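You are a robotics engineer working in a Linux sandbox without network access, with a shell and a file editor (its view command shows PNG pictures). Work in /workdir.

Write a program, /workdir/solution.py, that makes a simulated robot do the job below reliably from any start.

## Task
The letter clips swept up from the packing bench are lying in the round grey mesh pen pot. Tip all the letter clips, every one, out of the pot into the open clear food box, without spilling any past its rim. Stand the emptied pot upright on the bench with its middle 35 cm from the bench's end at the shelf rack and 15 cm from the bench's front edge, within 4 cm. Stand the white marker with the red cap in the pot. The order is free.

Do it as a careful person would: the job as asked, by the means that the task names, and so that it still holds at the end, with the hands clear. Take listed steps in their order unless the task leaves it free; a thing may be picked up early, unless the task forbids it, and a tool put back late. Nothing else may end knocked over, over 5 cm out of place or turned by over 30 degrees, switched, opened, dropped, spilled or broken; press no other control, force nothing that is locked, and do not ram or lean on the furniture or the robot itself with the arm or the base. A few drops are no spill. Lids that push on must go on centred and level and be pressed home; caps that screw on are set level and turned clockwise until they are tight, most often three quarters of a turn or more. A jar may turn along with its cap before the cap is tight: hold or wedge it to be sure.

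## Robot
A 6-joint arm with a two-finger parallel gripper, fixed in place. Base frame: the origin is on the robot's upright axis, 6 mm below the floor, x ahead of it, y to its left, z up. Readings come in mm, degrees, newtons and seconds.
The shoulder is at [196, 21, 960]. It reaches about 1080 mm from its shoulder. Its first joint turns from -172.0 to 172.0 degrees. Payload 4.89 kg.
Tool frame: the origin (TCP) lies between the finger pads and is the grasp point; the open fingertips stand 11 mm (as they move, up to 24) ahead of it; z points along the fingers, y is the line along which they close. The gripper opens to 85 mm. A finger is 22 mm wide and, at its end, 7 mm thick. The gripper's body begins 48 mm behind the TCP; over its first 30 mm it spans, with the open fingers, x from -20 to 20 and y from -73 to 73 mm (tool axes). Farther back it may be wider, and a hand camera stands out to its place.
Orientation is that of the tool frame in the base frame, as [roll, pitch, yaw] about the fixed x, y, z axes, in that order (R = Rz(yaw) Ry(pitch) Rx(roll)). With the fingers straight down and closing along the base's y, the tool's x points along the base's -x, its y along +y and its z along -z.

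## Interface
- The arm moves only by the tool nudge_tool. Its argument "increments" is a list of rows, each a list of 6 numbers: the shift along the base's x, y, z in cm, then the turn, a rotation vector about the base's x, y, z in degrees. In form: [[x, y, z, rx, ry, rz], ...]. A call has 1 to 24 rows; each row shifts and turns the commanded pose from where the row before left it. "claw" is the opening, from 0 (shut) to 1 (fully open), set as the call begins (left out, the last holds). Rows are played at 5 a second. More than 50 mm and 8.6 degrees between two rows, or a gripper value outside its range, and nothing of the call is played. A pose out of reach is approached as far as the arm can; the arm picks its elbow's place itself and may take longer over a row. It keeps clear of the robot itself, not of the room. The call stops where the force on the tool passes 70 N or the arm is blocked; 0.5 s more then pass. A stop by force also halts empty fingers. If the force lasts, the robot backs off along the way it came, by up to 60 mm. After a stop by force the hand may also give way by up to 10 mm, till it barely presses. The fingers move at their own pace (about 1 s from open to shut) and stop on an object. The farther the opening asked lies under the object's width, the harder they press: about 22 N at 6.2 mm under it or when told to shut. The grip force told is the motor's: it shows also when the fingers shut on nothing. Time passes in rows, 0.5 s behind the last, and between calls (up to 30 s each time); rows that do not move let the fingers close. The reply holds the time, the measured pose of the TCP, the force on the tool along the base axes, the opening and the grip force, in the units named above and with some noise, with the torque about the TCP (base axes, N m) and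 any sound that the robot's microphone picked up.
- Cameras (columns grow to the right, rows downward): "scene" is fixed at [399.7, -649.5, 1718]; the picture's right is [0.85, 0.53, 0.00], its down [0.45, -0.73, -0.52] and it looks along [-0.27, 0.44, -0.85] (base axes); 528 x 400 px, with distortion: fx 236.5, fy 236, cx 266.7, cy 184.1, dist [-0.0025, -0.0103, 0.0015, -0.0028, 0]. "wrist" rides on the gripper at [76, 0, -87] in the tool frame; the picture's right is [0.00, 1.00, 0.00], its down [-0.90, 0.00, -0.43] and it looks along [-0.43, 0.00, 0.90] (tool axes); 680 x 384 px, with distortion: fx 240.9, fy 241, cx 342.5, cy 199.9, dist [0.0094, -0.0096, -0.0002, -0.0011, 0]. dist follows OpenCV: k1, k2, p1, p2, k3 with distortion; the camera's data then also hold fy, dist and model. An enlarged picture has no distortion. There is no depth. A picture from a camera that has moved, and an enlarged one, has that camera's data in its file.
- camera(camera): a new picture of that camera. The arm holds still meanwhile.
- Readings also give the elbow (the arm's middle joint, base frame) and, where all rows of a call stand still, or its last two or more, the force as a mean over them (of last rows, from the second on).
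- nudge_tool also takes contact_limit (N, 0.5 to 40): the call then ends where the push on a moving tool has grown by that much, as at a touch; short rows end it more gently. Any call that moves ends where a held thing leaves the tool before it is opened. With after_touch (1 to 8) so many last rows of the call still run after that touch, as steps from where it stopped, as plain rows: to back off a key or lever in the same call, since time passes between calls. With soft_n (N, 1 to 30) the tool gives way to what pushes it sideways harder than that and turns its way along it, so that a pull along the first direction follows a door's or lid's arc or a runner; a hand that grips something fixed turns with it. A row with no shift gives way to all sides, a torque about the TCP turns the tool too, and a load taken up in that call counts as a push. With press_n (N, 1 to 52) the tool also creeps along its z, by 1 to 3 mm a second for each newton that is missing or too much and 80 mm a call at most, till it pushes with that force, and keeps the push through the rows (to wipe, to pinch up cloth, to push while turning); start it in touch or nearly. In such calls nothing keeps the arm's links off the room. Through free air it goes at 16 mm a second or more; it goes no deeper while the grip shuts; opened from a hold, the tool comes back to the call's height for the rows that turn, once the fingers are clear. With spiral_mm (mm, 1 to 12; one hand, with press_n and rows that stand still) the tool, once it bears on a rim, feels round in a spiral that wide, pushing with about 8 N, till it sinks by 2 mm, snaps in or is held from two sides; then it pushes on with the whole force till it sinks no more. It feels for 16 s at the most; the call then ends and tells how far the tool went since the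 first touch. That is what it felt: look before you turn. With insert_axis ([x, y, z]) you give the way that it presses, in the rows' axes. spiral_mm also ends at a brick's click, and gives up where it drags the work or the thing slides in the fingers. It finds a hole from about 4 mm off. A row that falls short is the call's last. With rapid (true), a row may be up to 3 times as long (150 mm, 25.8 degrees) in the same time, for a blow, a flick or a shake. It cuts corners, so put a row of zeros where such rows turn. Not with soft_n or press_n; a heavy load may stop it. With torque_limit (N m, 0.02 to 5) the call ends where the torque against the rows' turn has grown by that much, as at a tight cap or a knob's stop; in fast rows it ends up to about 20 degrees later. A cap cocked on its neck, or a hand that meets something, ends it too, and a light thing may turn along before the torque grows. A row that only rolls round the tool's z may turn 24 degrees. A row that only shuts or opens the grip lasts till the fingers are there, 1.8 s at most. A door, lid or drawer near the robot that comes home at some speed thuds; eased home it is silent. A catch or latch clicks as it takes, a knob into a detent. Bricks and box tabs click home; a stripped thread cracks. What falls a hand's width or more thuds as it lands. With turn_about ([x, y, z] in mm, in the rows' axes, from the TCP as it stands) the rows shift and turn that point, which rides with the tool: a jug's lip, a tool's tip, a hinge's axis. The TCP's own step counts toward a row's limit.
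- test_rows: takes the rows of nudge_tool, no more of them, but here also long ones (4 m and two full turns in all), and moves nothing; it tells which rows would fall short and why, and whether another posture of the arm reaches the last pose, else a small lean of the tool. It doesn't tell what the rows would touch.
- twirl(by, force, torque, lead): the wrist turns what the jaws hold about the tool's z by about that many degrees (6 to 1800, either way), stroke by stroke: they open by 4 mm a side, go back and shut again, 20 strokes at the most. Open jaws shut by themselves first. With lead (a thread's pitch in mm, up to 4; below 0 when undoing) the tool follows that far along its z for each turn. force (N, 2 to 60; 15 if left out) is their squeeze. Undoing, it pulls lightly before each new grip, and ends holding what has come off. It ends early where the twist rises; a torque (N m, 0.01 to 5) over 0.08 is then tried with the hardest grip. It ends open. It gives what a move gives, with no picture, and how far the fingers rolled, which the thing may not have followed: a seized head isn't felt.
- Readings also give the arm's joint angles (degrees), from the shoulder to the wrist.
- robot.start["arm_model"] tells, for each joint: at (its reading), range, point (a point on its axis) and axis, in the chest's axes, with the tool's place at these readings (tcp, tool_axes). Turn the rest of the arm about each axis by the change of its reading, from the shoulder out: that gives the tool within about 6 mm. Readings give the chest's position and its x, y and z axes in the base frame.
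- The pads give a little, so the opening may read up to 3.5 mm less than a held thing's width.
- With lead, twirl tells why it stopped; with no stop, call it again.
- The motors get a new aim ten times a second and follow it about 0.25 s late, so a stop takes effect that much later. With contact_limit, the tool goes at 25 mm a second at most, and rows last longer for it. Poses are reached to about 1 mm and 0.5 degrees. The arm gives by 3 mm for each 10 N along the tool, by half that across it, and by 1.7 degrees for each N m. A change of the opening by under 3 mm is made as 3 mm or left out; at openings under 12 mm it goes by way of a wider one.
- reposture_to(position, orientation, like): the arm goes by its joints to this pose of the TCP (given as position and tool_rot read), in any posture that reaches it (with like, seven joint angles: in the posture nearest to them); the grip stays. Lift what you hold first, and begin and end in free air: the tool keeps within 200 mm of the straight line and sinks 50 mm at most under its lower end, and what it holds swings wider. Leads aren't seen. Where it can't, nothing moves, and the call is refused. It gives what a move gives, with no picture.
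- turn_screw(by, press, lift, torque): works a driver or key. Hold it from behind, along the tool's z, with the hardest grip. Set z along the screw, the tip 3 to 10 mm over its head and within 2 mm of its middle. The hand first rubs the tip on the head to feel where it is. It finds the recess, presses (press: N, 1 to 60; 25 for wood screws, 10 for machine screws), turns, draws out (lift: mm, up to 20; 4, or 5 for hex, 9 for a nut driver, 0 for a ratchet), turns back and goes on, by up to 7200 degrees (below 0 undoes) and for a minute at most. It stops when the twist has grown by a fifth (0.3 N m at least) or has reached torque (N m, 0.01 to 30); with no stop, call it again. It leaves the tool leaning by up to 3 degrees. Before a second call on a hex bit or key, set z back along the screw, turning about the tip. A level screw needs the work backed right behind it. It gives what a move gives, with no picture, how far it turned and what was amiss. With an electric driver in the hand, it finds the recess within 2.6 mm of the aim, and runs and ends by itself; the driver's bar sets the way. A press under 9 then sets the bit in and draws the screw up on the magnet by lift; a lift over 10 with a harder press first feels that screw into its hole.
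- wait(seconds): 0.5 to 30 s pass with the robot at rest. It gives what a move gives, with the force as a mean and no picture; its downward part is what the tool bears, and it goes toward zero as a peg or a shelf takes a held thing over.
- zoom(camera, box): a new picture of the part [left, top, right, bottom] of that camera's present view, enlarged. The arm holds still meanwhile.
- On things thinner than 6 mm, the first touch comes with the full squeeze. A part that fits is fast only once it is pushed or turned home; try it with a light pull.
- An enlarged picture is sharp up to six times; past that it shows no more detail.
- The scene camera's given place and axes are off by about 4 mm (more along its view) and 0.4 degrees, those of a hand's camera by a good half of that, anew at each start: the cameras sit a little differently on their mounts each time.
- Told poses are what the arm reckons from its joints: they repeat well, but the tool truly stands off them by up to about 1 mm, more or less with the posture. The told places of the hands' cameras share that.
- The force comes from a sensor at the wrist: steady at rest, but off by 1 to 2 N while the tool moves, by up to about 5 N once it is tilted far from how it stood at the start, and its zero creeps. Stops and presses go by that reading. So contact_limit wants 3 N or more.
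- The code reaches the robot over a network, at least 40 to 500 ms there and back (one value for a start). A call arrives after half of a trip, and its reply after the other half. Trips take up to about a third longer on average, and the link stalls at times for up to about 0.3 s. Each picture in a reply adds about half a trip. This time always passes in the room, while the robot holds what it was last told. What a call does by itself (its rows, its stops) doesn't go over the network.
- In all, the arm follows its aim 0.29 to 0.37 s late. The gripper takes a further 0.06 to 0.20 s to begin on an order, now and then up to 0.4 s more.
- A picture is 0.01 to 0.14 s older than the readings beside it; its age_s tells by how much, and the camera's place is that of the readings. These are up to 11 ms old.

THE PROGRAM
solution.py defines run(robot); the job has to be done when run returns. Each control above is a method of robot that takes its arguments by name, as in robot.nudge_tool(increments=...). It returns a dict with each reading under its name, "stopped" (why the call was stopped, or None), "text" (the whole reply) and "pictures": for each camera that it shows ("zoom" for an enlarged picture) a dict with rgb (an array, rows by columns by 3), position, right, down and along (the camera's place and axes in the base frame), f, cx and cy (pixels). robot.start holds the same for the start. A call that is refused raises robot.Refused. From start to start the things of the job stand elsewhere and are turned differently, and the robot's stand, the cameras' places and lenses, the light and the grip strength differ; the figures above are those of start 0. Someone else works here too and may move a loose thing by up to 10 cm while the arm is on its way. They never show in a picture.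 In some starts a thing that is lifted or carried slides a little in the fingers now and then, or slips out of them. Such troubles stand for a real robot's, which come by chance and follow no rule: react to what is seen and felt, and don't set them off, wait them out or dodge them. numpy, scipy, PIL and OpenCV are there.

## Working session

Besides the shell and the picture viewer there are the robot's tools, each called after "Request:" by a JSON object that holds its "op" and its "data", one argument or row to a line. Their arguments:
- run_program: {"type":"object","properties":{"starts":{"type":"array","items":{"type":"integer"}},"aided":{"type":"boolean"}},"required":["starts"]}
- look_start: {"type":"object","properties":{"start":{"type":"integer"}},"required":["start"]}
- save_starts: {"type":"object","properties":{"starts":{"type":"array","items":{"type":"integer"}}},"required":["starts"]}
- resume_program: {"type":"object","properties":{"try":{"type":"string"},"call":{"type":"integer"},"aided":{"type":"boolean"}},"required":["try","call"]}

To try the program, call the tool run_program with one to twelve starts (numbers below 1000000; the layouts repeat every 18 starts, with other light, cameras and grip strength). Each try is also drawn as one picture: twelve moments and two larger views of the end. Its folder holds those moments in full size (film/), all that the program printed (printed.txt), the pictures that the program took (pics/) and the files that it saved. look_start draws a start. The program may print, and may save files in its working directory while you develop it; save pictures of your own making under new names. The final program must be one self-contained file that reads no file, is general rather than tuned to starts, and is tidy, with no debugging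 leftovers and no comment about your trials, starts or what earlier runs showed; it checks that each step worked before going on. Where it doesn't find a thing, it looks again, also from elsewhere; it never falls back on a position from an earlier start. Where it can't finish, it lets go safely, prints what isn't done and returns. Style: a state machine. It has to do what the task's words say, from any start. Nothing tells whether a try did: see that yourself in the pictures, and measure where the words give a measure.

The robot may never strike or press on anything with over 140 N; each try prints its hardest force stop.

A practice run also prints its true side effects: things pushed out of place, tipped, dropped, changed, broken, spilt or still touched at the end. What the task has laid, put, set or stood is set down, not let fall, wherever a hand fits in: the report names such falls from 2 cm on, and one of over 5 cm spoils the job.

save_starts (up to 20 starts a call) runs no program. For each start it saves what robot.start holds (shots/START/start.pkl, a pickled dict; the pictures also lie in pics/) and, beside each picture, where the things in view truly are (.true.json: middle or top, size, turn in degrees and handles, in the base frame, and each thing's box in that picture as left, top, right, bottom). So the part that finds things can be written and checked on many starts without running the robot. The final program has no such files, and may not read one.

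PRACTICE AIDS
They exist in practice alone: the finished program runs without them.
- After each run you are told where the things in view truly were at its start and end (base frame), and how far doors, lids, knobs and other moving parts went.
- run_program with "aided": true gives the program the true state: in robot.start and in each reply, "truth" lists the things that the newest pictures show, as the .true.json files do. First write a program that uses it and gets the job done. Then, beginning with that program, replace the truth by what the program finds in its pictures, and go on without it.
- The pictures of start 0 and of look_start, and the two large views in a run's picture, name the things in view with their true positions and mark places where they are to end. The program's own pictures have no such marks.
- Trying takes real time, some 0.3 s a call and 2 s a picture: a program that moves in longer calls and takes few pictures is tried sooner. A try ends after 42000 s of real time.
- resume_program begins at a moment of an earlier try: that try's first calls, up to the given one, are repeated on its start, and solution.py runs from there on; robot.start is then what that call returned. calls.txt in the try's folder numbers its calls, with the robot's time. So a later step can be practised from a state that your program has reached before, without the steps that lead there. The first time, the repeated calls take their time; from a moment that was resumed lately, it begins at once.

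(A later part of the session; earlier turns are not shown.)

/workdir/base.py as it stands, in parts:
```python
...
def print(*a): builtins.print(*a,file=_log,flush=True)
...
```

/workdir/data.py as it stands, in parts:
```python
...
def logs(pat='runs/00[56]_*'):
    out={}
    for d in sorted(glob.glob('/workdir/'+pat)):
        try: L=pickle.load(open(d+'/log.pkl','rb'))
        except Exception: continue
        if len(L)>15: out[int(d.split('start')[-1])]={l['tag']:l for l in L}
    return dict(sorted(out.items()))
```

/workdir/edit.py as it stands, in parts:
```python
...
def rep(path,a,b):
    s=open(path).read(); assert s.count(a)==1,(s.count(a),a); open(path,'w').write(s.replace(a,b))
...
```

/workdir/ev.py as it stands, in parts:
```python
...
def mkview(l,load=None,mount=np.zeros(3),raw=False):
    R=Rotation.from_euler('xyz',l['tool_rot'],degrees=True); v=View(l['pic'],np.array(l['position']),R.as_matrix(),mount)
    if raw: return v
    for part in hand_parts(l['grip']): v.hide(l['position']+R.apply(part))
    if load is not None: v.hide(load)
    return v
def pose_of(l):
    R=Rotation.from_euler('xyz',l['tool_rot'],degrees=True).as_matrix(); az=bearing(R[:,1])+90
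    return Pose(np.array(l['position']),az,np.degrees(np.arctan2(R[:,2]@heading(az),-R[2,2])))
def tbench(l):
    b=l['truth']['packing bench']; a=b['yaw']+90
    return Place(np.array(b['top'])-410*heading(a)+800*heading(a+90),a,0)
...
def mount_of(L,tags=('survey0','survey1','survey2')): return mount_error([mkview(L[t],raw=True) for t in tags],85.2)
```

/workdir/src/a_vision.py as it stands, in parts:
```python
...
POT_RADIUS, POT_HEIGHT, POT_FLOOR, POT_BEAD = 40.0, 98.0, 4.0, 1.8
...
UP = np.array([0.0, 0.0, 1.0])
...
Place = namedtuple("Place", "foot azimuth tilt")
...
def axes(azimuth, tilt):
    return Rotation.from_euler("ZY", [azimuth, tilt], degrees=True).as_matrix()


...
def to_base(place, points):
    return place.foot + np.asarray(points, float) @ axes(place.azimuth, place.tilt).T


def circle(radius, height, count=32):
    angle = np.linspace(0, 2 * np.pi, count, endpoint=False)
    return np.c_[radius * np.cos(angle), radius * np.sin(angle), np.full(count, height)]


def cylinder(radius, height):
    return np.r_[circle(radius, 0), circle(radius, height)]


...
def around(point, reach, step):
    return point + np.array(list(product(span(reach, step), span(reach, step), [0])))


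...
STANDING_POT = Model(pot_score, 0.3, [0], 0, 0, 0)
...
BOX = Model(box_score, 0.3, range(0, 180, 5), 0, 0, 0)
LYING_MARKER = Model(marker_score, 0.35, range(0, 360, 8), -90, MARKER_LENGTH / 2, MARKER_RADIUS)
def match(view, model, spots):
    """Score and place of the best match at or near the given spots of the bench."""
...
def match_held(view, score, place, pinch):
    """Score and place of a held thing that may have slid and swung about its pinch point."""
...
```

```bash
cd /workdir && ls && cat src/a_vision.py
```

```text
aided.py
base.py
data.py
edit.py
ev.py
ev1.py
ev2.py
ev2.txt
kin.py
pics
runs
shots
solution.py
src
start0
tile.py
tools_truth.py
"""Tip the letter clips into the food box, stand the pot at its place, stand the marker in it.

Lengths are in mm and angles in degrees, in the robot's base frame. The file has three
parts: seeing (outline models fitted to wrist pictures), moving (the Hand), and the
state machine that does the job (the Job).
"""
from collections import Counter, namedtuple
from itertools import product

import cv2
import numpy as np
from scipy.spatial.transform import Rotation

POT_RADIUS, POT_HEIGHT, POT_FLOOR, POT_BEAD = 40.0, 98.0, 4.0, 1.8
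BOX_LENGTH, BOX_WIDTH, BOX_HEIGHT, BOX_CORNER, BOX_FLANGE = 162.0, 90.0, 61.0, 25.0, 6.0
MARKER_LENGTH, MARKER_RADIUS, CAP_LENGTH = 134.0, 9.0, 44.0
GOAL_FROM_FRONT, GOAL_FROM_END, GOAL_TOLERANCE = 150.0, 350.0, 40.0
USUAL_BENCH_HEIGHT = 908.0  # only where looking and feeling for the top begin

UP = np.array([0.0, 0.0, 1.0])

# A thing: the middle of its foot, and its axis tilted from upright toward the azimuth.
Place = namedtuple("Place", "foot azimuth tilt")
# The tool: its camera side faces the azimuth, and its fingers lean from straight down that way.
Pose = namedtuple("Pose", "tcp azimuth lean")


# ---------------------------------------------------------------- geometry

def heading(azimuth):
    return np.array([np.cos(np.radians(azimuth)), np.sin(np.radians(azimuth)), 0.0])


def bearing(vector):
    return np.degrees(np.arctan2(vector[1], vector[0]))


def unwrap(angle, near, period=360.0):
    """The equivalent of an angle that lies closest to another."""
    return near + (angle - near + period / 2) % period - period / 2


def apart(a, b):
    """Distance of two points as seen from above."""
    return float(np.hypot(*(a - b)[:2]))


def axes(azimuth, tilt):
    return Rotation.from_euler("ZY", [azimuth, tilt], degrees=True).as_matrix()


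def tool_axes(azimuth, lean):
    return axes(azimuth, -lean) * [1, -1, -1]


def to_base(place, points):
    return place.foot + np.asarray(points, float) @ axes(place.azimuth, place.tilt).T


def circle(radius, height, count=32):
    angle = np.linspace(0, 2 * np.pi, count, endpoint=False)
    return np.c_[radius * np.cos(angle), radius * np.sin(angle), np.full(count, height)]


def cylinder(radius, height):
    return np.r_[circle(radius, 0), circle(radius, height)]


def span(reach, step):
    count = int(reach / step)
    return step * np.arange(-count, count + 1)


def box_rim():
    """Evenly spread points on the middle line of the box's flange."""
    x, y = BOX_LENGTH / 2 - BOX_CORNER, BOX_WIDTH / 2 - BOX_CORNER
    r = BOX_CORNER - BOX_FLANGE / 2
    quarter = np.array([(x + r, y * t) for t in (0.3, 0.9)]
                       + [(x, y) + r * heading(a)[:2] for a in (28, 62)]
                       + [(x * t, y + r) for t in (0.92, 0.66, 0.4, 0.13)])
    half = np.r_[quarter, quarter[::-1] * [-1, 1]]
    return np.c_[np.r_[half, -half], np.full(2 * len(half), BOX_HEIGHT - 1)]


def gap_to_box(box, point):
    """How far a point lies outside the box's outline, as seen from above."""
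    local = np.abs((point - box.foot) @ axes(box.azimuth, 0))[:2]
    beyond = local - [BOX_LENGTH / 2 - BOX_CORNER, BOX_WIDTH / 2 - BOX_CORNER]
    return float(np.hypot(*np.maximum(beyond, 0))) - BOX_CORNER


# ---------------------------------------------------------------- seeing

class View:
    """A wrist picture as maps of log colour ratios, which shadows and colour casts hardly change.

    The wood is yellower than the pot, the box, the marker's barrel and the floor.
    Parts hidden by the hand or its load read NaN.
    """

    def __init__(self, picture, tcp, tool, mount):
        lens = np.array([[picture["f"], 0, picture["cx"]],
                         [0, picture.get("fy", picture["f"]), picture["cy"]], [0, 0, 1]])
        rgb = cv2.undistort(np.ascontiguousarray(picture["rgb"]), lens,
                            np.asarray(picture.get("dist", np.zeros(5)), float))
        red, green, blue = cv2.split(np.log(cv2.GaussianBlur(np.float32(rgb), (0, 0), 0.8) + 8))
        self.yellow = 0.6 * red + 0.4 * green - blue
        self.red = red - green
        self.light = (red + green + blue) / 3
        self.focal = picture["f"]
        self.tcp, self.tool = tcp, tool
        self.eye = picture["position"] + tool @ mount
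        self.matrix = lens @ np.array([picture["right"], picture["down"], picture["along"]])

    def project(self, origins, offsets):
        """Pixels (as complex numbers) and pixels per mm, for each origin and each offset."""
        a = np.float32((np.atleast_2d(origins) - self.eye) @ self.matrix.T)
        b = np.float32(np.atleast_2d(offsets) @ self.matrix.T)
        nearness = 1 / np.maximum(a[:, 2:] + b[:, 2], 5)
        pixels = (a[:, :1] + 1j * a[:, 1:2]) + (b[:, 0] + 1j * b[:, 1])
        return pixels * nearness, self.focal * nearness

    def silhouette(self, points):
        pixels = self.project(np.zeros(3), points)[0][0]
        hull = cv2.convexHull(np.int32(np.round(np.c_[pixels.real, pixels.imag])))
        return cv2.fillConvexPoly(np.zeros(self.light.shape, np.uint8), hull, 1) > 0

    def hide(self, points):
        hidden = self.silhouette(points)
        for layer in (self.yellow, self.red, self.light):
            layer[hidden] = np.nan

    def at(self, layer, origins, offsets):
        return sample(layer, self.project(origins, offsets)[0])

    def across(self, origins, loop, reach, least=2.5):
        """Pixels just inside, on and just outside a closed curve; reach in mm, least in pixels."""
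        pixels, scale = self.project(origins, loop)
        normal = 1j * (np.roll(pixels, 1, axis=1) - np.roll(pixels, -1, axis=1))
        outward = np.sign((normal * np.conj(pixels - pixels.mean(axis=1, keepdims=True))).real)
        normal *= outward * np.maximum(reach * scale, least) / (np.abs(normal) + 1e-6)
        return pixels - normal, pixels, pixels + normal


def sample(layer, pixels):
    return cv2.remap(layer, np.float32(pixels.real), np.float32(pixels.imag), cv2.INTER_LINEAR,
                     borderMode=cv2.BORDER_CONSTANT, borderValue=np.nan)


def support(contrast, unit):
    """Mean evidence (-1 to 1) of each row, counting less where part of it is out of view."""
    seen = np.isfinite(contrast)
    evidence = np.where(seen, contrast / (np.abs(contrast) + unit), 0)
    return evidence.sum(axis=1) / np.sqrt(np.maximum(seen.sum(axis=1), 1) * contrast.shape[1])


def pot_score(view, feet, turn):
    """A thin grey ring above a grey disc."""
    rim = circle(POT_RADIUS - POT_BEAD, POT_HEIGHT - POT_BEAD) @ turn.T
    inner, on, outer = (sample(view.yellow, p) for p in view.across(feet, rim, 4))
    ring = support(np.minimum(inner, outer) - on, 0.04) + support(outer - on, 0.04)
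    floor = circle(POT_RADIUS - 1, POT_FLOOR) @ turn.T
    inner, _, outer = (sample(view.yellow, p) for p in view.across(feet, floor, 3, 2))
    return (ring + support(outer - inner, 0.04)) / 3


def box_score(view, feet, turn):
    """A faint grey line all round the rim, with the wood showing on both of its sides."""
    rim = box_rim() @ turn.T
    pixels = view.across(feet, rim, 5)
    inner, on, outer = (sample(view.yellow, p) for p in pixels)
    shade = sample(view.light, pixels[0]) - sample(view.light, pixels[2])
    clear = np.exp(-(shade / 0.3) ** 2 - ((outer - on) / 0.3) ** 2)
    line = support(clear * (np.minimum(inner, outer) - on), 0.01)
    border = support(clear * (outer - on), 0.02)
    tint = view.at(view.yellow, feet, rim * [0.6, 0.6, 1]) - outer
    opaque = support(np.maximum(np.abs(tint + 0.06) - 0.07, 0), 0.03)
    return (line + border - opaque) / 2


def marker_score(view, feet, turn):
    """A red cap on an evenly white barrel with a red band at its tail."""
    axis, side = turn[:, 2], turn[:, 1] * MARKER_RADIUS
    skin = turn[:, 0] * 0.7 * MARKER_RADIUS
    joint = MARKER_LENGTH - CAP_LENGTH

    def on(layer, heights):
        line = np.outer(heights, axis) + skin
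        return view.at(layer, feet, np.r_[line - 0.55 * side, line + 0.55 * side])

    def stands_out(layer, heights):
        line = np.outer(heights, axis)
        return on(layer, heights) - view.at(layer, feet, np.r_[line - 1.5 * side, line + 1.5 * side])

    cap, barrel = np.linspace(joint + 4, joint + 36, 4), np.linspace(joint - 8, 20, 4)
    white = on(view.red, barrel)
    band = support(on(view.red, [6]) - on(view.red, [20]), 0.15)
    colours = np.minimum(support(on(view.red, cap) - white, 0.4), band)
    ends = on(view.red, [joint + 2, 7, MARKER_LENGTH - 2]) \
        - on(view.red, [joint - 2, 13, MARKER_LENGTH + 5])
    shape = (support(stands_out(view.red, cap), 0.4) + support(ends, 0.4)
             + support(-stands_out(view.yellow, barrel), 0.06)) / 3
    return (colours + shape - np.ptp(np.nan_to_num(white), axis=1)) / 2


def held_pot_score(view, feet, turn):
    """Edges of the rim and the floor from close by; means over short arcs cancel the mesh."""
    total = 0
    top = POT_HEIGHT - POT_BEAD
    for radius, height in ((POT_RADIUS, top), (POT_RADIUS - 2 * POT_BEAD, top), (POT_RADIUS - 2, 6)):
        inner, _, outer = view.across(feet, circle(radius, height, 192) @ turn.T, 0, 1.5)
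        step = sample(view.light, outer) - sample(view.light, inner)
        total = total + support(np.abs(step.reshape(len(step), -1, 8).mean(axis=2)), 0.2) / 3
    return total


def best_place(view, score, points, azimuths, tilts, anchor=(0, 0, 0)):
    """Best match among all places that put the thing's anchor point at one of the points."""
    best = (-np.inf, None)
    for azimuth, tilt in product(azimuths, tilts):
        turn = axes(azimuth, tilt)
        for feet in np.array_split(points - turn @ anchor, len(points) // 4000 + 1):
            scores = score(view, feet, turn)
            if scores.max() > best[0]:
                best = (float(scores.max()), Place(feet[scores.argmax()], azimuth, tilt))
    return best


def around(point, reach, step):
    return point + np.array(list(product(span(reach, step), span(reach, step), [0])))


# How a thing shows while it rests on the bench; middle and rest are the heights
# of its middle on its own axis and of that middle above the bench.
Model = namedtuple("Model", "score enough azimuths tilt middle rest")
STANDING_POT = Model(pot_score, 0.3, [0], 0, 0, 0)
LYING_POT = Model(pot_score, 0.3, range(0, 360, 6), 90, POT_HEIGHT / 2, POT_RADIUS)
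BOX = Model(box_score, 0.3, range(0, 180, 5), 0, 0, 0)
LYING_MARKER = Model(marker_score, 0.35, range(0, 360, 8), -90, MARKER_LENGTH / 2, MARKER_RADIUS)


def match(view, model, spots):
    """Score and place of the best match at or near the given spots of the bench."""
    points = spots + model.rest * UP
    anchor = model.middle * UP
    score, place = best_place(view, model.score, points, model.azimuths, [model.tilt], anchor)
    for step in (2.0, 1.0, 0.4):
        turns = span(3 * step, step) if len(model.azimuths) > 1 else np.zeros(1)
        score, place = best_place(view, model.score, around(to_base(place, anchor), 3 * step, step),
                                  place.azimuth + turns, [model.tilt], anchor)
    return score, place


def match_held(view, score, place, pinch):
    """Score and place of a held thing that may have slid and swung about its pinch point."""
    plane = axes(place.azimuth, 0)
    for step, turn in ((1.5, 2.0), (0.5, 0.5)):
        shifts = list(product(span(8 * step, step), span(2 * step, step), span(8 * step, step)))
        value, place = best_place(view, score, to_base(place, pinch) + shifts @ plane.T,
                                  [place.azimuth], place.tilt + span(8 * turn, turn), pinch)
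    return value, place


def match_edge(views, origin, azimuths, distances, stretch):
    """Score, inward azimuth and distance from the origin of the best straight border of the wood."""
    best = (-np.inf, None, None)
    for azimuth in azimuths:
        inward = heading(azimuth)
        lines = origin + np.outer(distances, inward)
        points = np.outer(stretch, heading(azimuth + 90))
        steps = [view.at(view.yellow, lines, points + depth * inward)
                 - view.at(view.yellow, lines, points - depth * inward)
                 for view in views for depth in (5, 15)]
        scores = support(np.hstack(steps), 0.06)
        if scores.max() > best[0]:
            best = (float(scores.max()), azimuth, distances[scores.argmax()])
    return best


def match_bench(views, height):
    """The bench's front corner at the rack, with x toward its back and y away from it; or None."""
    front_score, azimuth, distance = match_edge(views, height * UP, span(25, 0.25),
                                                np.arange(250, 750, 2.0), np.arange(-700, 300, 20))
    on_front = height * UP + distance * heading(azimuth)
    end_score, _, distance = match_edge(views, on_front, [azimuth - 90],
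                                        np.arange(-900, -100, 1.0), np.arange(10, 400, 10))
    if min(front_score, end_score) < 0.25:
        return None
    return Place(on_front + distance * heading(azimuth - 90), azimuth, 0)


def mount_error(views, opening):
    """Where the camera truly sits against its told place (tool axes), from the open finger pads."""
    outline = np.array([(-11, z) for z in range(-12, 9, 3)] + [(x, 11) for x in range(-8, 5, 2)]
                       + [(11, z) for z in range(3, -13, -3)])

    def score(shifts):
        total = 0
        for view, side in product(views, (-1, 1)):
            pad = np.insert(outline.astype(float), 1, side * opening / 2, axis=1) @ view.tool.T
            inner, _, outer = view.across(view.tcp - shifts @ view.tool.T, pad, 0, 1.2)
            step = sample(view.light, outer) - sample(view.light, inner)
            total = total + support(step[:, 1:-1], 0.5)
        return total

    shift = np.zeros(3)
    for reach, step in ((10, 0.8), (1, 0.2)):
        shifts = shift + np.array(list(product(span(reach, step), repeat=3)))
        shift = shifts[score(shifts).argmax()]
    return shift


def solid_area(mask, width):
    """Pixels of a mask that lie in patches at least so many pixels wide."""
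    return int(cv2.morphologyEx(np.uint8(mask), cv2.MORPH_OPEN, np.ones((width, width))).sum())


def hand_parts(opening):
    """Corners of blocks that enclose the fingers, knuckles and palm, in the tool frame."""
    half, tip = opening / 2, 13 if opening > 75 else 25
    yield list(product((-22, 22), (-60, 60), (-70, -44)))
    for s in (-1, 1):
        yield list(product((-12, 12), (s * (half - 1), s * (half + 14)), (-35, tip)))
        yield list(product((-20, 20), (s * (half - 1), s * (half + 32)), (-60, tip - 46)))
```

```bash
cd /workdir && cat base.py aided.py
```

```text
import numpy as np, cv2, pickle
from scipy.spatial.transform import Rotation as Rot
np.set_printoptions(precision=1,suppress=True)
_log=open('log.txt','w')
import builtins
def print(*a): builtins.print(*a,file=_log,flush=True)
UP=np.array([0,0,1.])
def heading(az): return np.array([np.cos(np.radians(az)),np.sin(np.radians(az)),0])
def tool_frame(az, lean):
    """camera side faces azimuth az when vertical; lean>0 swings the fingers toward az."""
    return Rot.from_euler('z', az, degrees=True) * Rot.from_euler('y', -lean, degrees=True) * Rot.from_euler('x', 180, degrees=True)

class Arm:
    def __init__(s, robot):
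        s.r = robot; s.last = robot.start
        s.p = np.array(robot.start['position'], float); s.az=180; s.lean=0; s.T={}; s.held=None; s.tag=''; s.log=[]; s.note(robot.start)
    def note(s,r):
        for t in r.get('truth') or []: s.T[t['name']]=t
    def say(s,tag=''):
        l=s.last; R=Rot.from_euler('xyz',l['tool_rot'],degrees=True); old=dict(s.T); s.note(l); ex=''
        for n in ('pen pot','food box','marker pen'):
            if n==s.held: ex+=f" inhand {R.inv().apply(np.array(s.T[n]['centre'])-l['position'])} tilt {s.T[n]['tilt']}"
            elif n in old and np.linalg.norm(np.subtract(old[n]['centre'],s.T[n]['centre']))>2.5: ex+=f" MOVED {n} {old[n]['centre']} {old[n]['yaw']} -> {s.T[n]['centre']} {s.T[n]['yaw']} {s.T[n]['tilt']}"
        print(s.tag,tag,l['time_s'],np.round(l['position']),'F',l['contact_force'],'w',l['grip_width'],l['finger_force'],l['stopped'] or '', {k:v for k,v in l.items() if k not in ('mean force','time_s','position','contact_force','wrist_torque','grip_width','finger_force','joint angles','stopped','text','pictures','tool_rot','elbow','chest position','chest axes','truth') and not k.startswith('joints allow')} or '',ex)
    def path(s, way, step=35, turn=7, **kw):
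        p0=np.array(s.last['position']); R0=Rot.from_euler('xyz',s.last['tool_rot'],degrees=True)
        rows=[]; a=np.r_[p0,s.az,s.lean]
        for p,az,lean in way:
            b=np.r_[p,az,lean]
            n=int(max(1,np.ceil(np.linalg.norm((b-a)[:3])/step),np.ceil(np.linalg.norm((b-a)[3:])/turn)))
            for c in np.linspace(a,b,n+1)[1:]:
                R=tool_frame(*c[3:]); rows.append([float(x) for x in np.r_[(c[:3]-p0)/10,(R*R0.inv()).as_rotvec(degrees=True)]]); p0,R0=c[:3],R
            a=b
        for i in range(0,len(rows),24):
            s.last=s.r.nudge_tool(increments=rows[i:i+24],**kw); s.say()
            if s.last['stopped']: break
        s.p=np.array(s.last['position']); s.az,s.lean=a[3:]
    def move(s,p=None,az=None,lean=None,**kw):
        s.path([(s.p if p is None else p,s.az if az is None else az,s.lean if lean is None else lean)],**kw)
    def claw(s,c,n=5):
        s.last=s.r.nudge_tool(increments=[[0]*6]*n,claw=c); s.say('claw')
    def look(s,tag,cam='wrist'):
        r=s.r.camera(camera=cam); s.tag=tag
        s.last=dict(s.last,truth=r.get('truth'),stopped=None); s.say('look')
        s.log.append(dict(tag=tag,pic=r['pictures'][cam],truth=dict(s.T),all=r.get('truth'),position=s.last['position'],tool_rot=s.last['tool_rot'],grip=s.last['grip_width']))
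        pickle.dump(s.log,open('log.pkl','wb'))
        return r['pictures'][cam]
    def test(s, way):
        p0=np.array(s.last['position']); R0=Rot.from_euler('xyz',s.last['tool_rot'],degrees=True)
        rows=[]; a=np.r_[p0,s.az,s.lean]
        for p,az,lean in way:
            b=np.r_[p,az,lean]
            n=int(max(1,np.ceil(np.linalg.norm((b-a)[3:])/30)))
            for c in np.linspace(a,b,n+1)[1:]:
                R=tool_frame(*c[3:]); rows.append([float(x) for x in np.r_[(c[:3]-p0)/10,(R*R0.inv()).as_rotvec(degrees=True)]]); p0,R0=c[:3],R
            a=b
        return s.r.test_rows(increments=rows)
def run(robot):
    a=Arm(robot); T=a.T
    for k,p in enumerate(([560,200,1330],[600,-80,1330],[560,-380,1330])):
        a.move(p,180,0); a.look(f'survey{k}')
    b=T['packing bench']; z0=b['top'][2]; u=heading(b['yaw']+90); v=heading(b['yaw']+180)
    goal=np.array(b['top'])+(150-410)*u+(800-350)*v
    L=60; H=79
    pot=np.r_[T['pen pot']['centre'][:2],z0]
    az=np.degrees(np.arctan2(pot[1],pot[0]))+35
    ax=tool_frame(az,L).apply([0,0,1])
    a.move(pot+UP*220-heading(az)*60,az,20); a.look('pottop')
    pot=np.r_[T['pen pot']['centre'][:2],z0]
    a.move(pot+UP*H-ax*75,az,L); a.look('pregrasp')
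    pot2=np.r_[T['pen pot']['centre'][:2],z0]
    if np.linalg.norm(pot2-pot)>3:
        pot=pot2; a.move(a.p+UP*80); a.move(pot+UP*(H+80)-ax*75); a.move(pot+UP*H-ax*75)
    a.move(pot+UP*H,step=8,contact_limit=5)
    a.held='pen pot'
    a.claw(0.7); a.look('gripped')
    a.move(a.p+UP*20,step=10)
    a.move(a.p+UP*70); a.look('lifted'); a.move(lean=5)
    box=np.r_[T['food box']['centre'][:2],z0]
    bear=np.degrees(np.arctan2(box[1],box[0]))
    d=(T['food box']['yaw']-(bear+118))%180+bear+118
    lip=tool_frame(0,L).inv().apply([40,0,98-H])
    def pour(t,h,back=35): return (box-heading(d)*back+UP*(61+h)-tool_frame(d,L-t).apply(lip),d,L-t)
    a.move(*pour(62,120,60)); a.look('boxfar')
    box=np.r_[T['food box']['centre'][:2],z0]
    a.path([pour(t,12+100*np.cos(np.radians(t))) for t in (65,)]); a.look('boxnear')
    a.path([pour(t,12+100*np.cos(np.radians(t))) for t in (75,90)])
    a.path([pour(100,4),pour(115,0),pour(128,4)],turn=2); a.look('poured')
    a.path([pour(t,15+100*max(0,np.cos(np.radians(t)))) for t in range(120,69,-10)]+[pour(62,120,60)]); a.look('boxafter')
    az2=np.degrees(np.arctan2(goal[1],goal[0]))+325
    a.move(goal+UP*(H+110),az2,5); a.move(lean=L); a.look('abovegoal')
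    a.move(goal+UP*(H+12)); a.move(goal+UP*(H-10),step=3,contact_limit=4)
    a.claw(1); a.held=None
    a.move(a.p-tool_frame(az2,L).apply([0,0,75]),step=15); a.look('released')
    m=np.array(T['marker pen']['centre']); mz=T['marker pen']['yaw']+90
    a.move(a.p+UP*100,lean=30)
    B=35
    a.move(m-heading(mz)*60+UP*120-[40,0,0],mz,10); a.look('markertop')
    m=np.array(T['marker pen']['centre']); mz=T['marker pen']['yaw']+90
    g=m-heading(mz)*50
    pinch=np.array([-4,0,17.])
    t=g-tool_frame(mz,B).apply(pinch)
    a.move(t+UP*25,mz,B,claw=0.55); a.look('markernear')
    a.move(t-UP*10,step=3,contact_limit=4); print('touch',a.p-t)
    a.held='marker pen'
    a.move(a.p+UP*4); a.claw(0)
    a.move(a.p+UP*30)
    a.move(a.p+UP*90-[60,0,0]); a.look('markerheld')
    pot=np.r_[T['pen pot']['centre'][:2],z0]
    az3=160
    t=pot+UP*(110+4)-tool_frame(az3,B-90).apply(pinch)
    a.move(t+UP*130,az3,B-90); a.look('overpot')
    a.move(t+UP*15); a.move(t-UP*12,step=3,contact_limit=4); print('touch',a.p-t); a.look('inpot')
    a.claw(0.5); a.held=None
    a.move(a.p-tool_frame(az3,B-90).apply([0,0,50])+UP*50,step=10)
    a.move(pot+UP*260,180,10,claw=1); a.look('final')
    robot.zoom(camera='wrist',box=[100,350,130,380])
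```

```bash
cd /workdir && cat ev.py ev2.py edit.py data.py tile.py
```

```text
import sys,time; sys.path.insert(0,'src')
from a_vision import *
from data import logs
np.set_printoptions(precision=1,suppress=True,linewidth=200)
def mkview(l,load=None,mount=np.zeros(3),raw=False):
    R=Rotation.from_euler('xyz',l['tool_rot'],degrees=True); v=View(l['pic'],np.array(l['position']),R.as_matrix(),mount)
    if raw: return v
    for part in hand_parts(l['grip']): v.hide(l['position']+R.apply(part))
    if load is not None: v.hide(load)
    return v
def pose_of(l):
    R=Rotation.from_euler('xyz',l['tool_rot'],degrees=True).as_matrix(); az=bearing(R[:,1])+90
    return Pose(np.array(l['position']),az,np.degrees(np.arctan2(R[:,2]@heading(az),-R[2,2])))
def tbench(l):
    b=l['truth']['packing bench']; a=b['yaw']+90
    return Place(np.array(b['top'])-410*heading(a)+800*heading(a+90),a,0)
def spots(b): return to_base(b,list(product(np.arange(10,560,5),np.arange(-1250,-30,5),[0])))
def cube(p,r,s): return p+np.array(list(product(span(r,s),repeat=3)))
def true_offset(l):
    v=mkview(l); P=pose_of(l); T=l['truth']['pen pot']; f=np.r_[T['centre'][:2],T['foot_top_z'][0]]
    sc,p=best_place(v,pot_score,cube(f,10,1),[0],[0]); sc,p=best_place(v,pot_score,cube(p.foot,1.5,.25),[0],[0])
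    return sc,(f-p.foot)@tool_axes(P.azimuth,P.lean)
def mount_of(L,tags=('survey0','survey1','survey2')): return mount_error([mkview(L[t],raw=True) for t in tags],85.2)
from ev import *
D=logs(*sys.argv[1:])
for s,L in D.items():
    z=tbench(L['survey2']).foot[2]; o=f'{s}'
    for t,n,m in (('pottop','pen pot',STANDING_POT),('pregrasp','pen pot',STANDING_POT),('released','pen pot',STANDING_POT),('overpot','pen pot',STANDING_POT),('boxfar','food box',BOX),('boxnear','food box',BOX),('markertop','marker pen',LYING_MARKER),('markernear','marker pen',LYING_MARKER)):
        l=L[t]; P=pose_of(l); load=None
        if 'box' in t: load=P.tcp+(cylinder(44,101)-79*UP)@axes(P.azimuth,60-P.lean).T
        v=mkview(l,load); tc=np.array(l['truth'][n]['centre'])
        sc,p=match(v,m,around(np.r_[tc[:2]+2,z],130,4)); e=(to_base(p,[0,0,59.5])-tc)@axes(P.azimuth,0)
        o+=f' |{t[-4:]} {sc:.2f} {e[0]:4.1f} {e[1]:4.1f}'
    print(o,flush=True)
import re
def swap(path,name,new):
    """replace a top-level def or a method by name"""
    s=open(path).read()
    m=re.search(r'^( *)def '+name+r'\(',s,re.M); ind=m.group(1)
    e=re.compile(r'\n\n+(?= {0,%d}\S)'%len(ind)).search(s,m.start())
    end=e.start() if e else len(s.rstrip())
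    open(path,'w').write(s[:m.start()]+new.strip('\n')+s[end:])
def rep(path,a,b):
    s=open(path).read(); assert s.count(a)==1,(s.count(a),a); open(path,'w').write(s.replace(a,b))
V='/workdir/src/a_vision.py'; H='/workdir/src/b_hand.py'; J='/workdir/src/c_job.py'
import pickle,glob,re,numpy as np
def logs(pat='runs/00[56]_*'):
    out={}
    for d in sorted(glob.glob('/workdir/'+pat)):
        try: L=pickle.load(open(d+'/log.pkl','rb'))
        except Exception: continue
        if len(L)>15: out[int(d.split('start')[-1])]={l['tag']:l for l in L}
    return dict(sorted(out.items()))
import sys,cv2,numpy as np
def tile(ims,out,cols=2,w=None):
    ims=[cv2.imread(i) if isinstance(i,str) else i for i in ims]
    if w: ims=[cv2.resize(i,(w,int(i.shape[0]*w/i.shape[1])),interpolation=cv2.INTER_AREA) for i in ims]
    H=max(i.shape[0] for i in ims);W=max(i.shape[1] for i in ims)
    rows=(len(ims)+cols-1)//cols
    o=np.zeros((rows*H,cols*W,3),np.uint8)
    for k,i in enumerate(ims):
        if i.ndim==2: i=i[...,None]
        o[k//cols*H:k//cols*H+i.shape[0],k%cols*W:k%cols*W+i.shape[1]]=i
    cv2.imwrite(out,o)
if __name__=='__main__':
    tile(sys.argv[3:],'/workdir/pics/t.png',int(sys.argv[1]),int(sys.argv[2]) or None)
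```

```bash
cd /workdir && python3 - <<'E'
from edit import *
rep(V,"rim = circle(POT_RADIUS - POT_BEAD, POT_HEIGHT - POT_BEAD) @ turn.T","rim = circle(POT_RADIUS - 1, POT_HEIGHT - POT_BEAD) @ turn.T")
rep(V,"floor = circle(POT_RADIUS - 1, POT_FLOOR) @ turn.T","floor = circle(POT_RADIUS + 0.5, POT_FLOOR) @ turn.T")
E
cat > ev2.py <<'E'
from ev import *
from multiprocessing import Pool
D=logs(*sys.argv[1:])
def f(s):
    L=D[s]; mo=mount_of(L,('pregrasp','survey0','survey1','survey2'))
    z=tbench(L['survey2']).foot[2]; o=f'{s} {mo}'
    for t,n,m in (('pottop','pen pot',STANDING_POT),('pregrasp','pen pot',STANDING_POT),('released','pen pot',STANDING_POT),('overpot','pen pot',STANDING_POT),('final','pen pot',STANDING_POT),('boxfar','food box',BOX),('markertop','marker pen',LYING_MARKER),('markernear','marker pen',LYING_MARKER)):
        l=L[t]; P=pose_of(l); load=None
        if 'box' in t: load=P.tcp+(cylinder(44,101)-79*UP)@axes(P.azimuth,60-P.lean).T
        v=mkview(l,load,mo); tc=np.array(l['truth'][n]['centre'])
        sc,p=match(v,m,around(np.r_[tc[:2]+2,z],130,4)); e=(to_base(p,[0,0,59.5])-tc)@axes(P.azimuth,0)
        o+=f' |{t[-4:]} {sc:.2f} {e[0]:4.1f} {e[1]:4.1f}'
    return o
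cv2.setNumThreads(1)
with Pool(4) as p:
    for o in p.imap(f,D): print(o,flush=True)
E
nproc; time python3 ev2.py
```

```text
2
0 [-1.   0.   2.6] |ttop 0.72 -2.1  0.7 |rasp 0.68 -0.7  0.5 |ased 0.70 -0.2  0.4 |rpot 0.37 -5.0  0.3 |inal 0.49 -2.6  1.0 |xfar 0.59 -2.5  0.5 |rtop 0.71 -2.6  1.5 |near 0.70 -2.9  0.5
1 [-0.2 -0.2 -1.8] |ttop 0.76 -2.8 -1.1 |rasp 0.58 -1.8 -1.8 |ased 0.68 -0.5 -1.3 |rpot 0.39 -3.3  2.0 |inal 0.52 -1.0  1.0 |xfar 0.59 -1.5  1.4 |rtop 0.72 -2.6  3.2 |near 0.71 -2.6  1.8
2 [-3.4 -0.6  7.2] |ttop 0.76 -1.4 -1.0 |rasp 0.60 -1.0 -0.6 |ased 0.70 -0.7 -0.8 |rpot 0.35 -1.0  1.1 |inal 0.54 -1.0  1.6 |xfar 0.62 -0.7  1.3 |rtop 0.71 -2.9  1.2 |near 0.69 -2.9  0.2
3 [-0.4  1.2  0.4] |ttop 0.65 -2.6  0.9 |rasp 0.68 -2.0  0.5 |ased 0.70 -0.5 -0.3 |rpot 0.39 -2.9  1.1 |inal 0.46  0.0  1.4 |xfar 0.61 -4.0  0.5 |rtop 0.70 -1.7  1.6 |near 0.72 -1.7  1.3
4 [-3.4 -2.  -0.8] |ttop 0.76 -1.0 -0.6 |rasp 0.69 -1.0 -0.6 |ased 0.71 -1.6 -0.5 |rpot 0.37 -1.0 -0.8 |inal 0.56 -0.0 -0.4 |xfar 0.60  1.1 -0.5 |rtop 0.71 -1.2  0.9 |near 0.70 -1.5 -0.2
5 [ 0.6 -2.2  0.4] |ttop 0.72 -1.9 -0.3 |rasp 0.67 -1.1  0.0 |ased 0.71  0.2 -0.4 |rpot 0.38 -5.2 -0.4 |inal 0.51 -2.6  0.4 |xfar 0.61 -1.5 -1.3 |rtop 0.73 -2.1  1.7 |near 0.72 -1.5  0.8
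6 [-2.8  1.2  2.2] |ttop 0.63 -1.4 -0.3 |rasp 0.66 -1.4 -0.3 |ased 0.71 -0.3 -0.6 |rpot 0.37 -2.9  1.1 |inal 0.50 -0.4  1.4 |xfar 0.58  2.0  0.1 |rtop 0.76 -2.2  2.0 |near 0.75 -2.5  0.5
7 [-1.6  1.   3.2] |ttop 0.76 -1.4  0.7 |rasp 0.70 -0.4  0.4 |ased 0.71 -0.4 -0.1 |rpot 0.37 -2.5 -0.3 |inal 0.51 -0.6  0.4 |xfar 0.59  0.8 -0.7 |rtop 0.75 -2.0  2.8 |near 0.74 -1.9  1.1
8 [-1.   0.   1.6] |ttop 0.76 -1.0  1.4 |rasp 0.66  0.7  0.8 |ased 0.73  0.4  0.1 |rpot 0.39 -3.2  0.6 |inal 0.53 -1.6  1.0 |xfar 0.60 -0.2  1.4 |rtop 0.76 -0.6  2.4 |near 0.76 -0.5  0.9
9 [-3.4  1.6  2.4] |ttop 0.71 -0.6  0.1 |rasp 0.69 -0.6  0.1 |ased 0.70 -0.5  0.3 |rpot 0.37 -2.1 -0.1 |inal 0.50 -1.4 -0.0 |xfar 0.61 -0.5 -0.4 |rtop 0.72 -1.4  1.1 |near 0.71 -2.1  0.2
10 [-4.8  1.4  2.8] |ttop 0.56 -1.4  1.0 |rasp 0.62 -2.4  0.4 |ased 0.10 60.0 144.0 |rpot 0.07 -48.1 -51.0 |inal 0.08 90.1 -33.7 |xfar 0.62 -0.6  0.1 |rtop 0.70 -1.6  1.8 |near 0.68 -1.1  0.4
11 [-2.4  2.2  2. ] |ttop 0.73 -2.0 -0.5 |rasp 0.67 -1.0 -0.6 |ased 0.70 -0.8 -0.7 |rpot 0.37 -3.0 -0.5 |inal 0.49 -1.0  0.6 |xfar 0.62 -0.3 -1.0 |rtop 0.73 -2.5  2.0 |near 0.73 -2.1  0.9
12 [-2.6  2.6  3.4] |ttop 0.73 -0.7 -0.5 |rasp 0.61 -0.7 -0.9 |ased 0.67 -0.8  0.8 |rpot 0.36 -3.5 -0.2 |inal 0.48 -1.6  0.0 |xfar 0.60 -0.3  1.4 |rtop 0.72 -2.2  1.5 |near 0.71 -2.1  0.5
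real	0m9.190s
user	0m15.568s
sys	0m0.543s
```

```bash
cd /workdir && python3 - <<'E'
from edit import *
rep(V,"""    outline = np.array([(-11, z) for z in range(-12, 9, 3)] + [(x, 11) for x in range(-8, 5, 2)]
                       + [(11, z) for z in range(3, -13, -3)])
""","""    outline = np.array([(-9.5, z) for z in range(-12, 9, 3)] + [(x, 11) for x in np.arange(-6.5, 6, 2)]
                       + [(12.5, z) for z in range(3, -13, -3)])
""")
rep(V,"np.insert(outline.astype(float), 1,","np.insert(outline, 1,")
E
python3 ev2.py | cut -c1-230 | head -6
cat > ev3.py <<'E'
from ev import *
from multiprocessing import Pool
D=logs(*sys.argv[1:])
def f(s):
    L=D[s]; mo=mount_of(L,('pregrasp','survey0','survey1','survey2')); o=f'{s}'
    for t in ('gripped','lifted','boxfar','boxnear','poured','boxafter','abovegoal'):
        l=L[t]; P=pose_of(l); v=mkview(l,None,mo); T=l['truth']['pen pot']
        tilt=60-P.lean; pl=Place(P.tcp-axes(P.azimuth,tilt)@[0,0,79],P.azimuth,tilt)
        sc,p=match_held(v,held_pot_score,pl,79*UP)
        e=(to_base(p,49*UP)-T['centre'])@axes(P.azimuth,tilt)
        o+=f' |{t[-4:]} {sc:.2f} {p.tilt-tilt:4.1f}/{T["tilt"]-tilt:4.1f} {e[0]:4.1f} {e[2]:4.1f}'
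    return o
cv2.setNumThreads(1)
with Pool(2) as p:
    for o in p.imap(f,D): print(o,flush=True)
E
time python3 ev3.py
```

```text
0 [0.4 0.  2.6] |ttop 0.72 -0.5  0.9 |rasp 0.69  0.9  0.7 |ased 0.70  1.4  0.2 |rpot 0.38 -2.6  0.1 |inal 0.49 -1.4  1.0 |xfar 0.59 -1.2  0.5 |rtop 0.71 -1.2  1.7 |near 0.70 -1.5  0.6
1 [ 1.2 -0.2 -1.8] |ttop 0.76 -1.6 -1.2 |rasp 0.61 -0.6 -1.5 |ased 0.71  1.6 -1.0 |rpot 0.39 -0.7  1.9 |inal 0.52  0.4  1.0 |xfar 0.59 -0.1  1.2 |rtop 0.73 -1.2  3.3 |near 0.71 -1.2  1.8
2 [-2.  -0.6  7.2] |ttop 0.76 -0.0 -1.0 |rasp 0.62  0.6 -0.6 |ased 0.71  1.2 -1.0 |rpot 0.36  1.1  1.0 |inal 0.54  0.4  1.6 |xfar 0.62  0.6  1.6 |rtop 0.71 -1.5  1.2 |near 0.70 -1.5  0.3
3 [1.2 1.2 0.4] |ttop 0.64 -1.0  0.6 |rasp 0.69 -0.0  0.4 |ased 0.71  1.2 -0.1 |rpot 0.39 -0.3  0.9 |inal 0.46  1.4  1.4 |xfar 0.61 -2.0  0.5 |rtop 0.70 -0.1  1.5 |near 0.73 -0.1  1.5
4 [-2.  -2.  -0.8] |ttop 0.76  0.4 -0.6 |rasp 0.70  0.6 -0.6 |ased 0.72  0.2 -0.3 |rpot 0.37  1.3 -0.6 |inal 0.56  1.6 -0.4 |xfar 0.60  2.4 -0.4 |rtop 0.72 -0.0  1.0 |near 0.71  0.1 -0.0
5 [ 2.  -2.2  0.4] |ttop 0.72 -0.6 -0.4 |rasp 0.68  0.6 -0.2 |ased 0.71  1.7 -0.4 |rpot 0.39 -3.0 -0.5 |inal 0.51 -1.4  0.4 |xfar 0.61 -0.1 -1.0 |rtop 0.73 -0.9  1.7 |near 0.72 -0.1  0.8
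0 |pped 0.39 -5.0/-0.2 -3.4  3.9 |fted 0.39 -4.0/-0.2 -1.2 -0.3 |xfar 0.31 -7.0/ 0.1 -6.0  7.6 |near 0.28  9.0/-0.2  5.8 -5.9 |ured 0.41 -5.5/-5.9  3.1 -0.8 |fter 0.32 -12.0/-5.9 -6.3  8.1 |goal 0.43 -7.0/ 6.1 -0.6  0.0
1 |pped 0.36  2.0/ 0.1  6.9 -7.5 |fted 0.39 -1.5/ 0.0  3.2 -6.1 |xfar 0.34  4.5/ 0.1  6.9 -5.3 |near 0.35 -6.5/ 0.9 -1.4  2.5 |ured 0.45 -1.0/-0.0  1.0  2.7 |fter 0.35  7.0/ 0.8  9.6 -8.1 |goal 0.42 -4.0/ 0.0 -0.8 -0.3
2 |pped 0.36 -1.0/ 0.1  0.5  2.6 |fted 0.40 -3.0/ 0.6  0.2 -1.1 |xfar 0.35 -3.0/-0.1 -2.9  9.5 |near 0.30 11.0/-0.0  1.5 -0.6 |ured 0.44 -5.0/-3.0 -1.0  4.9 |fter 0.34 -6.0/-2.8 -3.0 10.3 |goal 0.49 -10.5/10.0  0.3 -1.0
3 |pped 0.43 -4.0/ 0.0 -1.0  0.3 |fted 0.42 -4.5/ 0.0 -3.3  2.5 |xfar 0.41 -6.0/ 0.0  0.0  0.8 |near 0.40 -8.5/-0.0 -3.5  6.8 |ured 0.39 -0.5/ 0.1  2.1  0.3 |fter 0.41 -5.5/-0.1 -4.1  5.1 |goal 0.41 -4.5/ 0.0 -1.6  1.2
4 |pped 0.39 -5.0/ 0.0 -2.6  2.3 |fted 0.37 -5.0/ 0.0 -2.9  2.0 |xfar 0.39 -10.0/-7.0  1.7  1.2 |near 0.34 -9.5/-7.9  5.1 -3.3 |ured 0.42 -8.0/-7.1  1.9  0.7 |fter 0.39 -9.0/-7.0  0.4  1.9 |goal 0.45 -12.0/12.0  0.8 -3.0
5 |pped 0.41 -2.5/ 0.1  0.9 -1.9 |fted 0.40 -3.5/ 0.0 -0.7  0.2 |xfar 0.37 -1.5/-2.1 13.5 -9.8 |near 0.31 -4.0/-1.1 -0.9  4.3 |ured 0.42 -0.5/-1.2  5.7 -3.6 |fter 0.37  2.5/-1.8 11.8 -9.6 |goal 0.42 -5.0/ 2.0 -0.1 -0.3
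6 |pped 0.41 -4.5/ 0.2 -2.3  1.9 |fted 0.42 -5.0/ 0.3 -3.2  2.6 |xfar 0.34 -7.0/ 0.2 -1.1  3.7 |near 0.35 -7.0/-0.1  0.4  1.7 |ured 0.38 -5.5/-0.1 -4.3  5.9 |fter 0.35 -6.0/ 0.1 -3.6  4.9 |goal 0.42 -5.0/ 0.9 -3.2  2.4
7 |pped 0.38 -4.5/ 0.2 -3.3  2.5 |fted 0.38 -4.5/ 0.7 -2.4  1.6 |xfar 0.35 -10.0/-0.0  3.5 -0.7 |near 0.34 -6.5/-0.3 -2.2  3.2 |ured 0.38  0.5/-0.1 -0.3  3.1 |fter 0.37 -5.0/-0.0 -2.9  3.5 |goal 0.41 -4.0/-0.1 -1.1 -0.0
8 |pped 0.39 -4.0/ 0.0 -0.4  0.8 |fted 0.38 -5.5/ 0.0 -3.1  4.4 |xfar 0.38 -10.0/-2.2 -7.5  9.8 |near 0.33 -5.0/-3.0  4.0 -1.2 |ured 0.45 -3.0/-3.0  0.3  1.8 |fter 0.35 -4.0/-2.1  3.4 -1.6 |goal 0.43 -6.5/ 2.0 -1.5  1.8
9 |pped 0.39 -5.0/ 0.0 -2.0  1.9 |fted 0.38 -4.5/ 1.0 -1.0  0.3 |xfar 0.39 -8.0/ 0.2 -3.3  4.8 |near 0.39 -8.0/-0.3 -3.2  4.8 |ured 0.42 -1.5/ 0.3  0.6  3.2 |fter 0.37 -8.0/-0.2 -7.4  8.4 |goal 0.42 -8.0/ 4.0 -0.5  0.2
10 |pped 0.43 -5.0/-0.3 -3.2  2.2 |fted 0.43 -5.0/ 0.1 -2.1  1.0 |xfar 0.36 -1.0/-0.0 11.0 -8.3 |near 0.36 -3.0/-0.0  6.5 -3.2 |ured 0.45 -2.0/ 0.3  0.2  3.5 |fter 0.36 -3.5/-0.4  1.5  2.4 |goal 0.11  4.5/14.5 251.6 986.8
11 |pped 0.42 -4.5/ 0.1 -2.8  2.5 |fted 0.42 -4.5/ 0.0 -2.4  2.3 |xfar 0.38 -8.0/-0.1 -2.4  3.0 |near 0.38 -7.5/ 0.4 -1.8  2.1 |ured 0.40 -1.0/-0.4  0.3  3.2 |fter 0.38 -6.0/ 0.4 -4.7  5.0 |goal 0.43 -3.5/-0.1 -0.7 -0.8
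12 |pped 0.35  2.0/-0.1  8.9 -8.8 |fted 0.39 -4.5/ 0.0 -3.1  3.2 |xfar 0.32 -4.0/-0.1 -2.3  6.2 |near 0.30 -4.0/-0.1 -2.5  5.7 |ured 0.47 -1.0/-0.2  0.6  2.6 |fter 0.34 -2.0/ 0.1 -2.3  9.7 |goal 0.42 -4.0/-0.3 -0.5 -0.6
real	0m38.292s
user	0m59.196s
sys	0m9.385s
```

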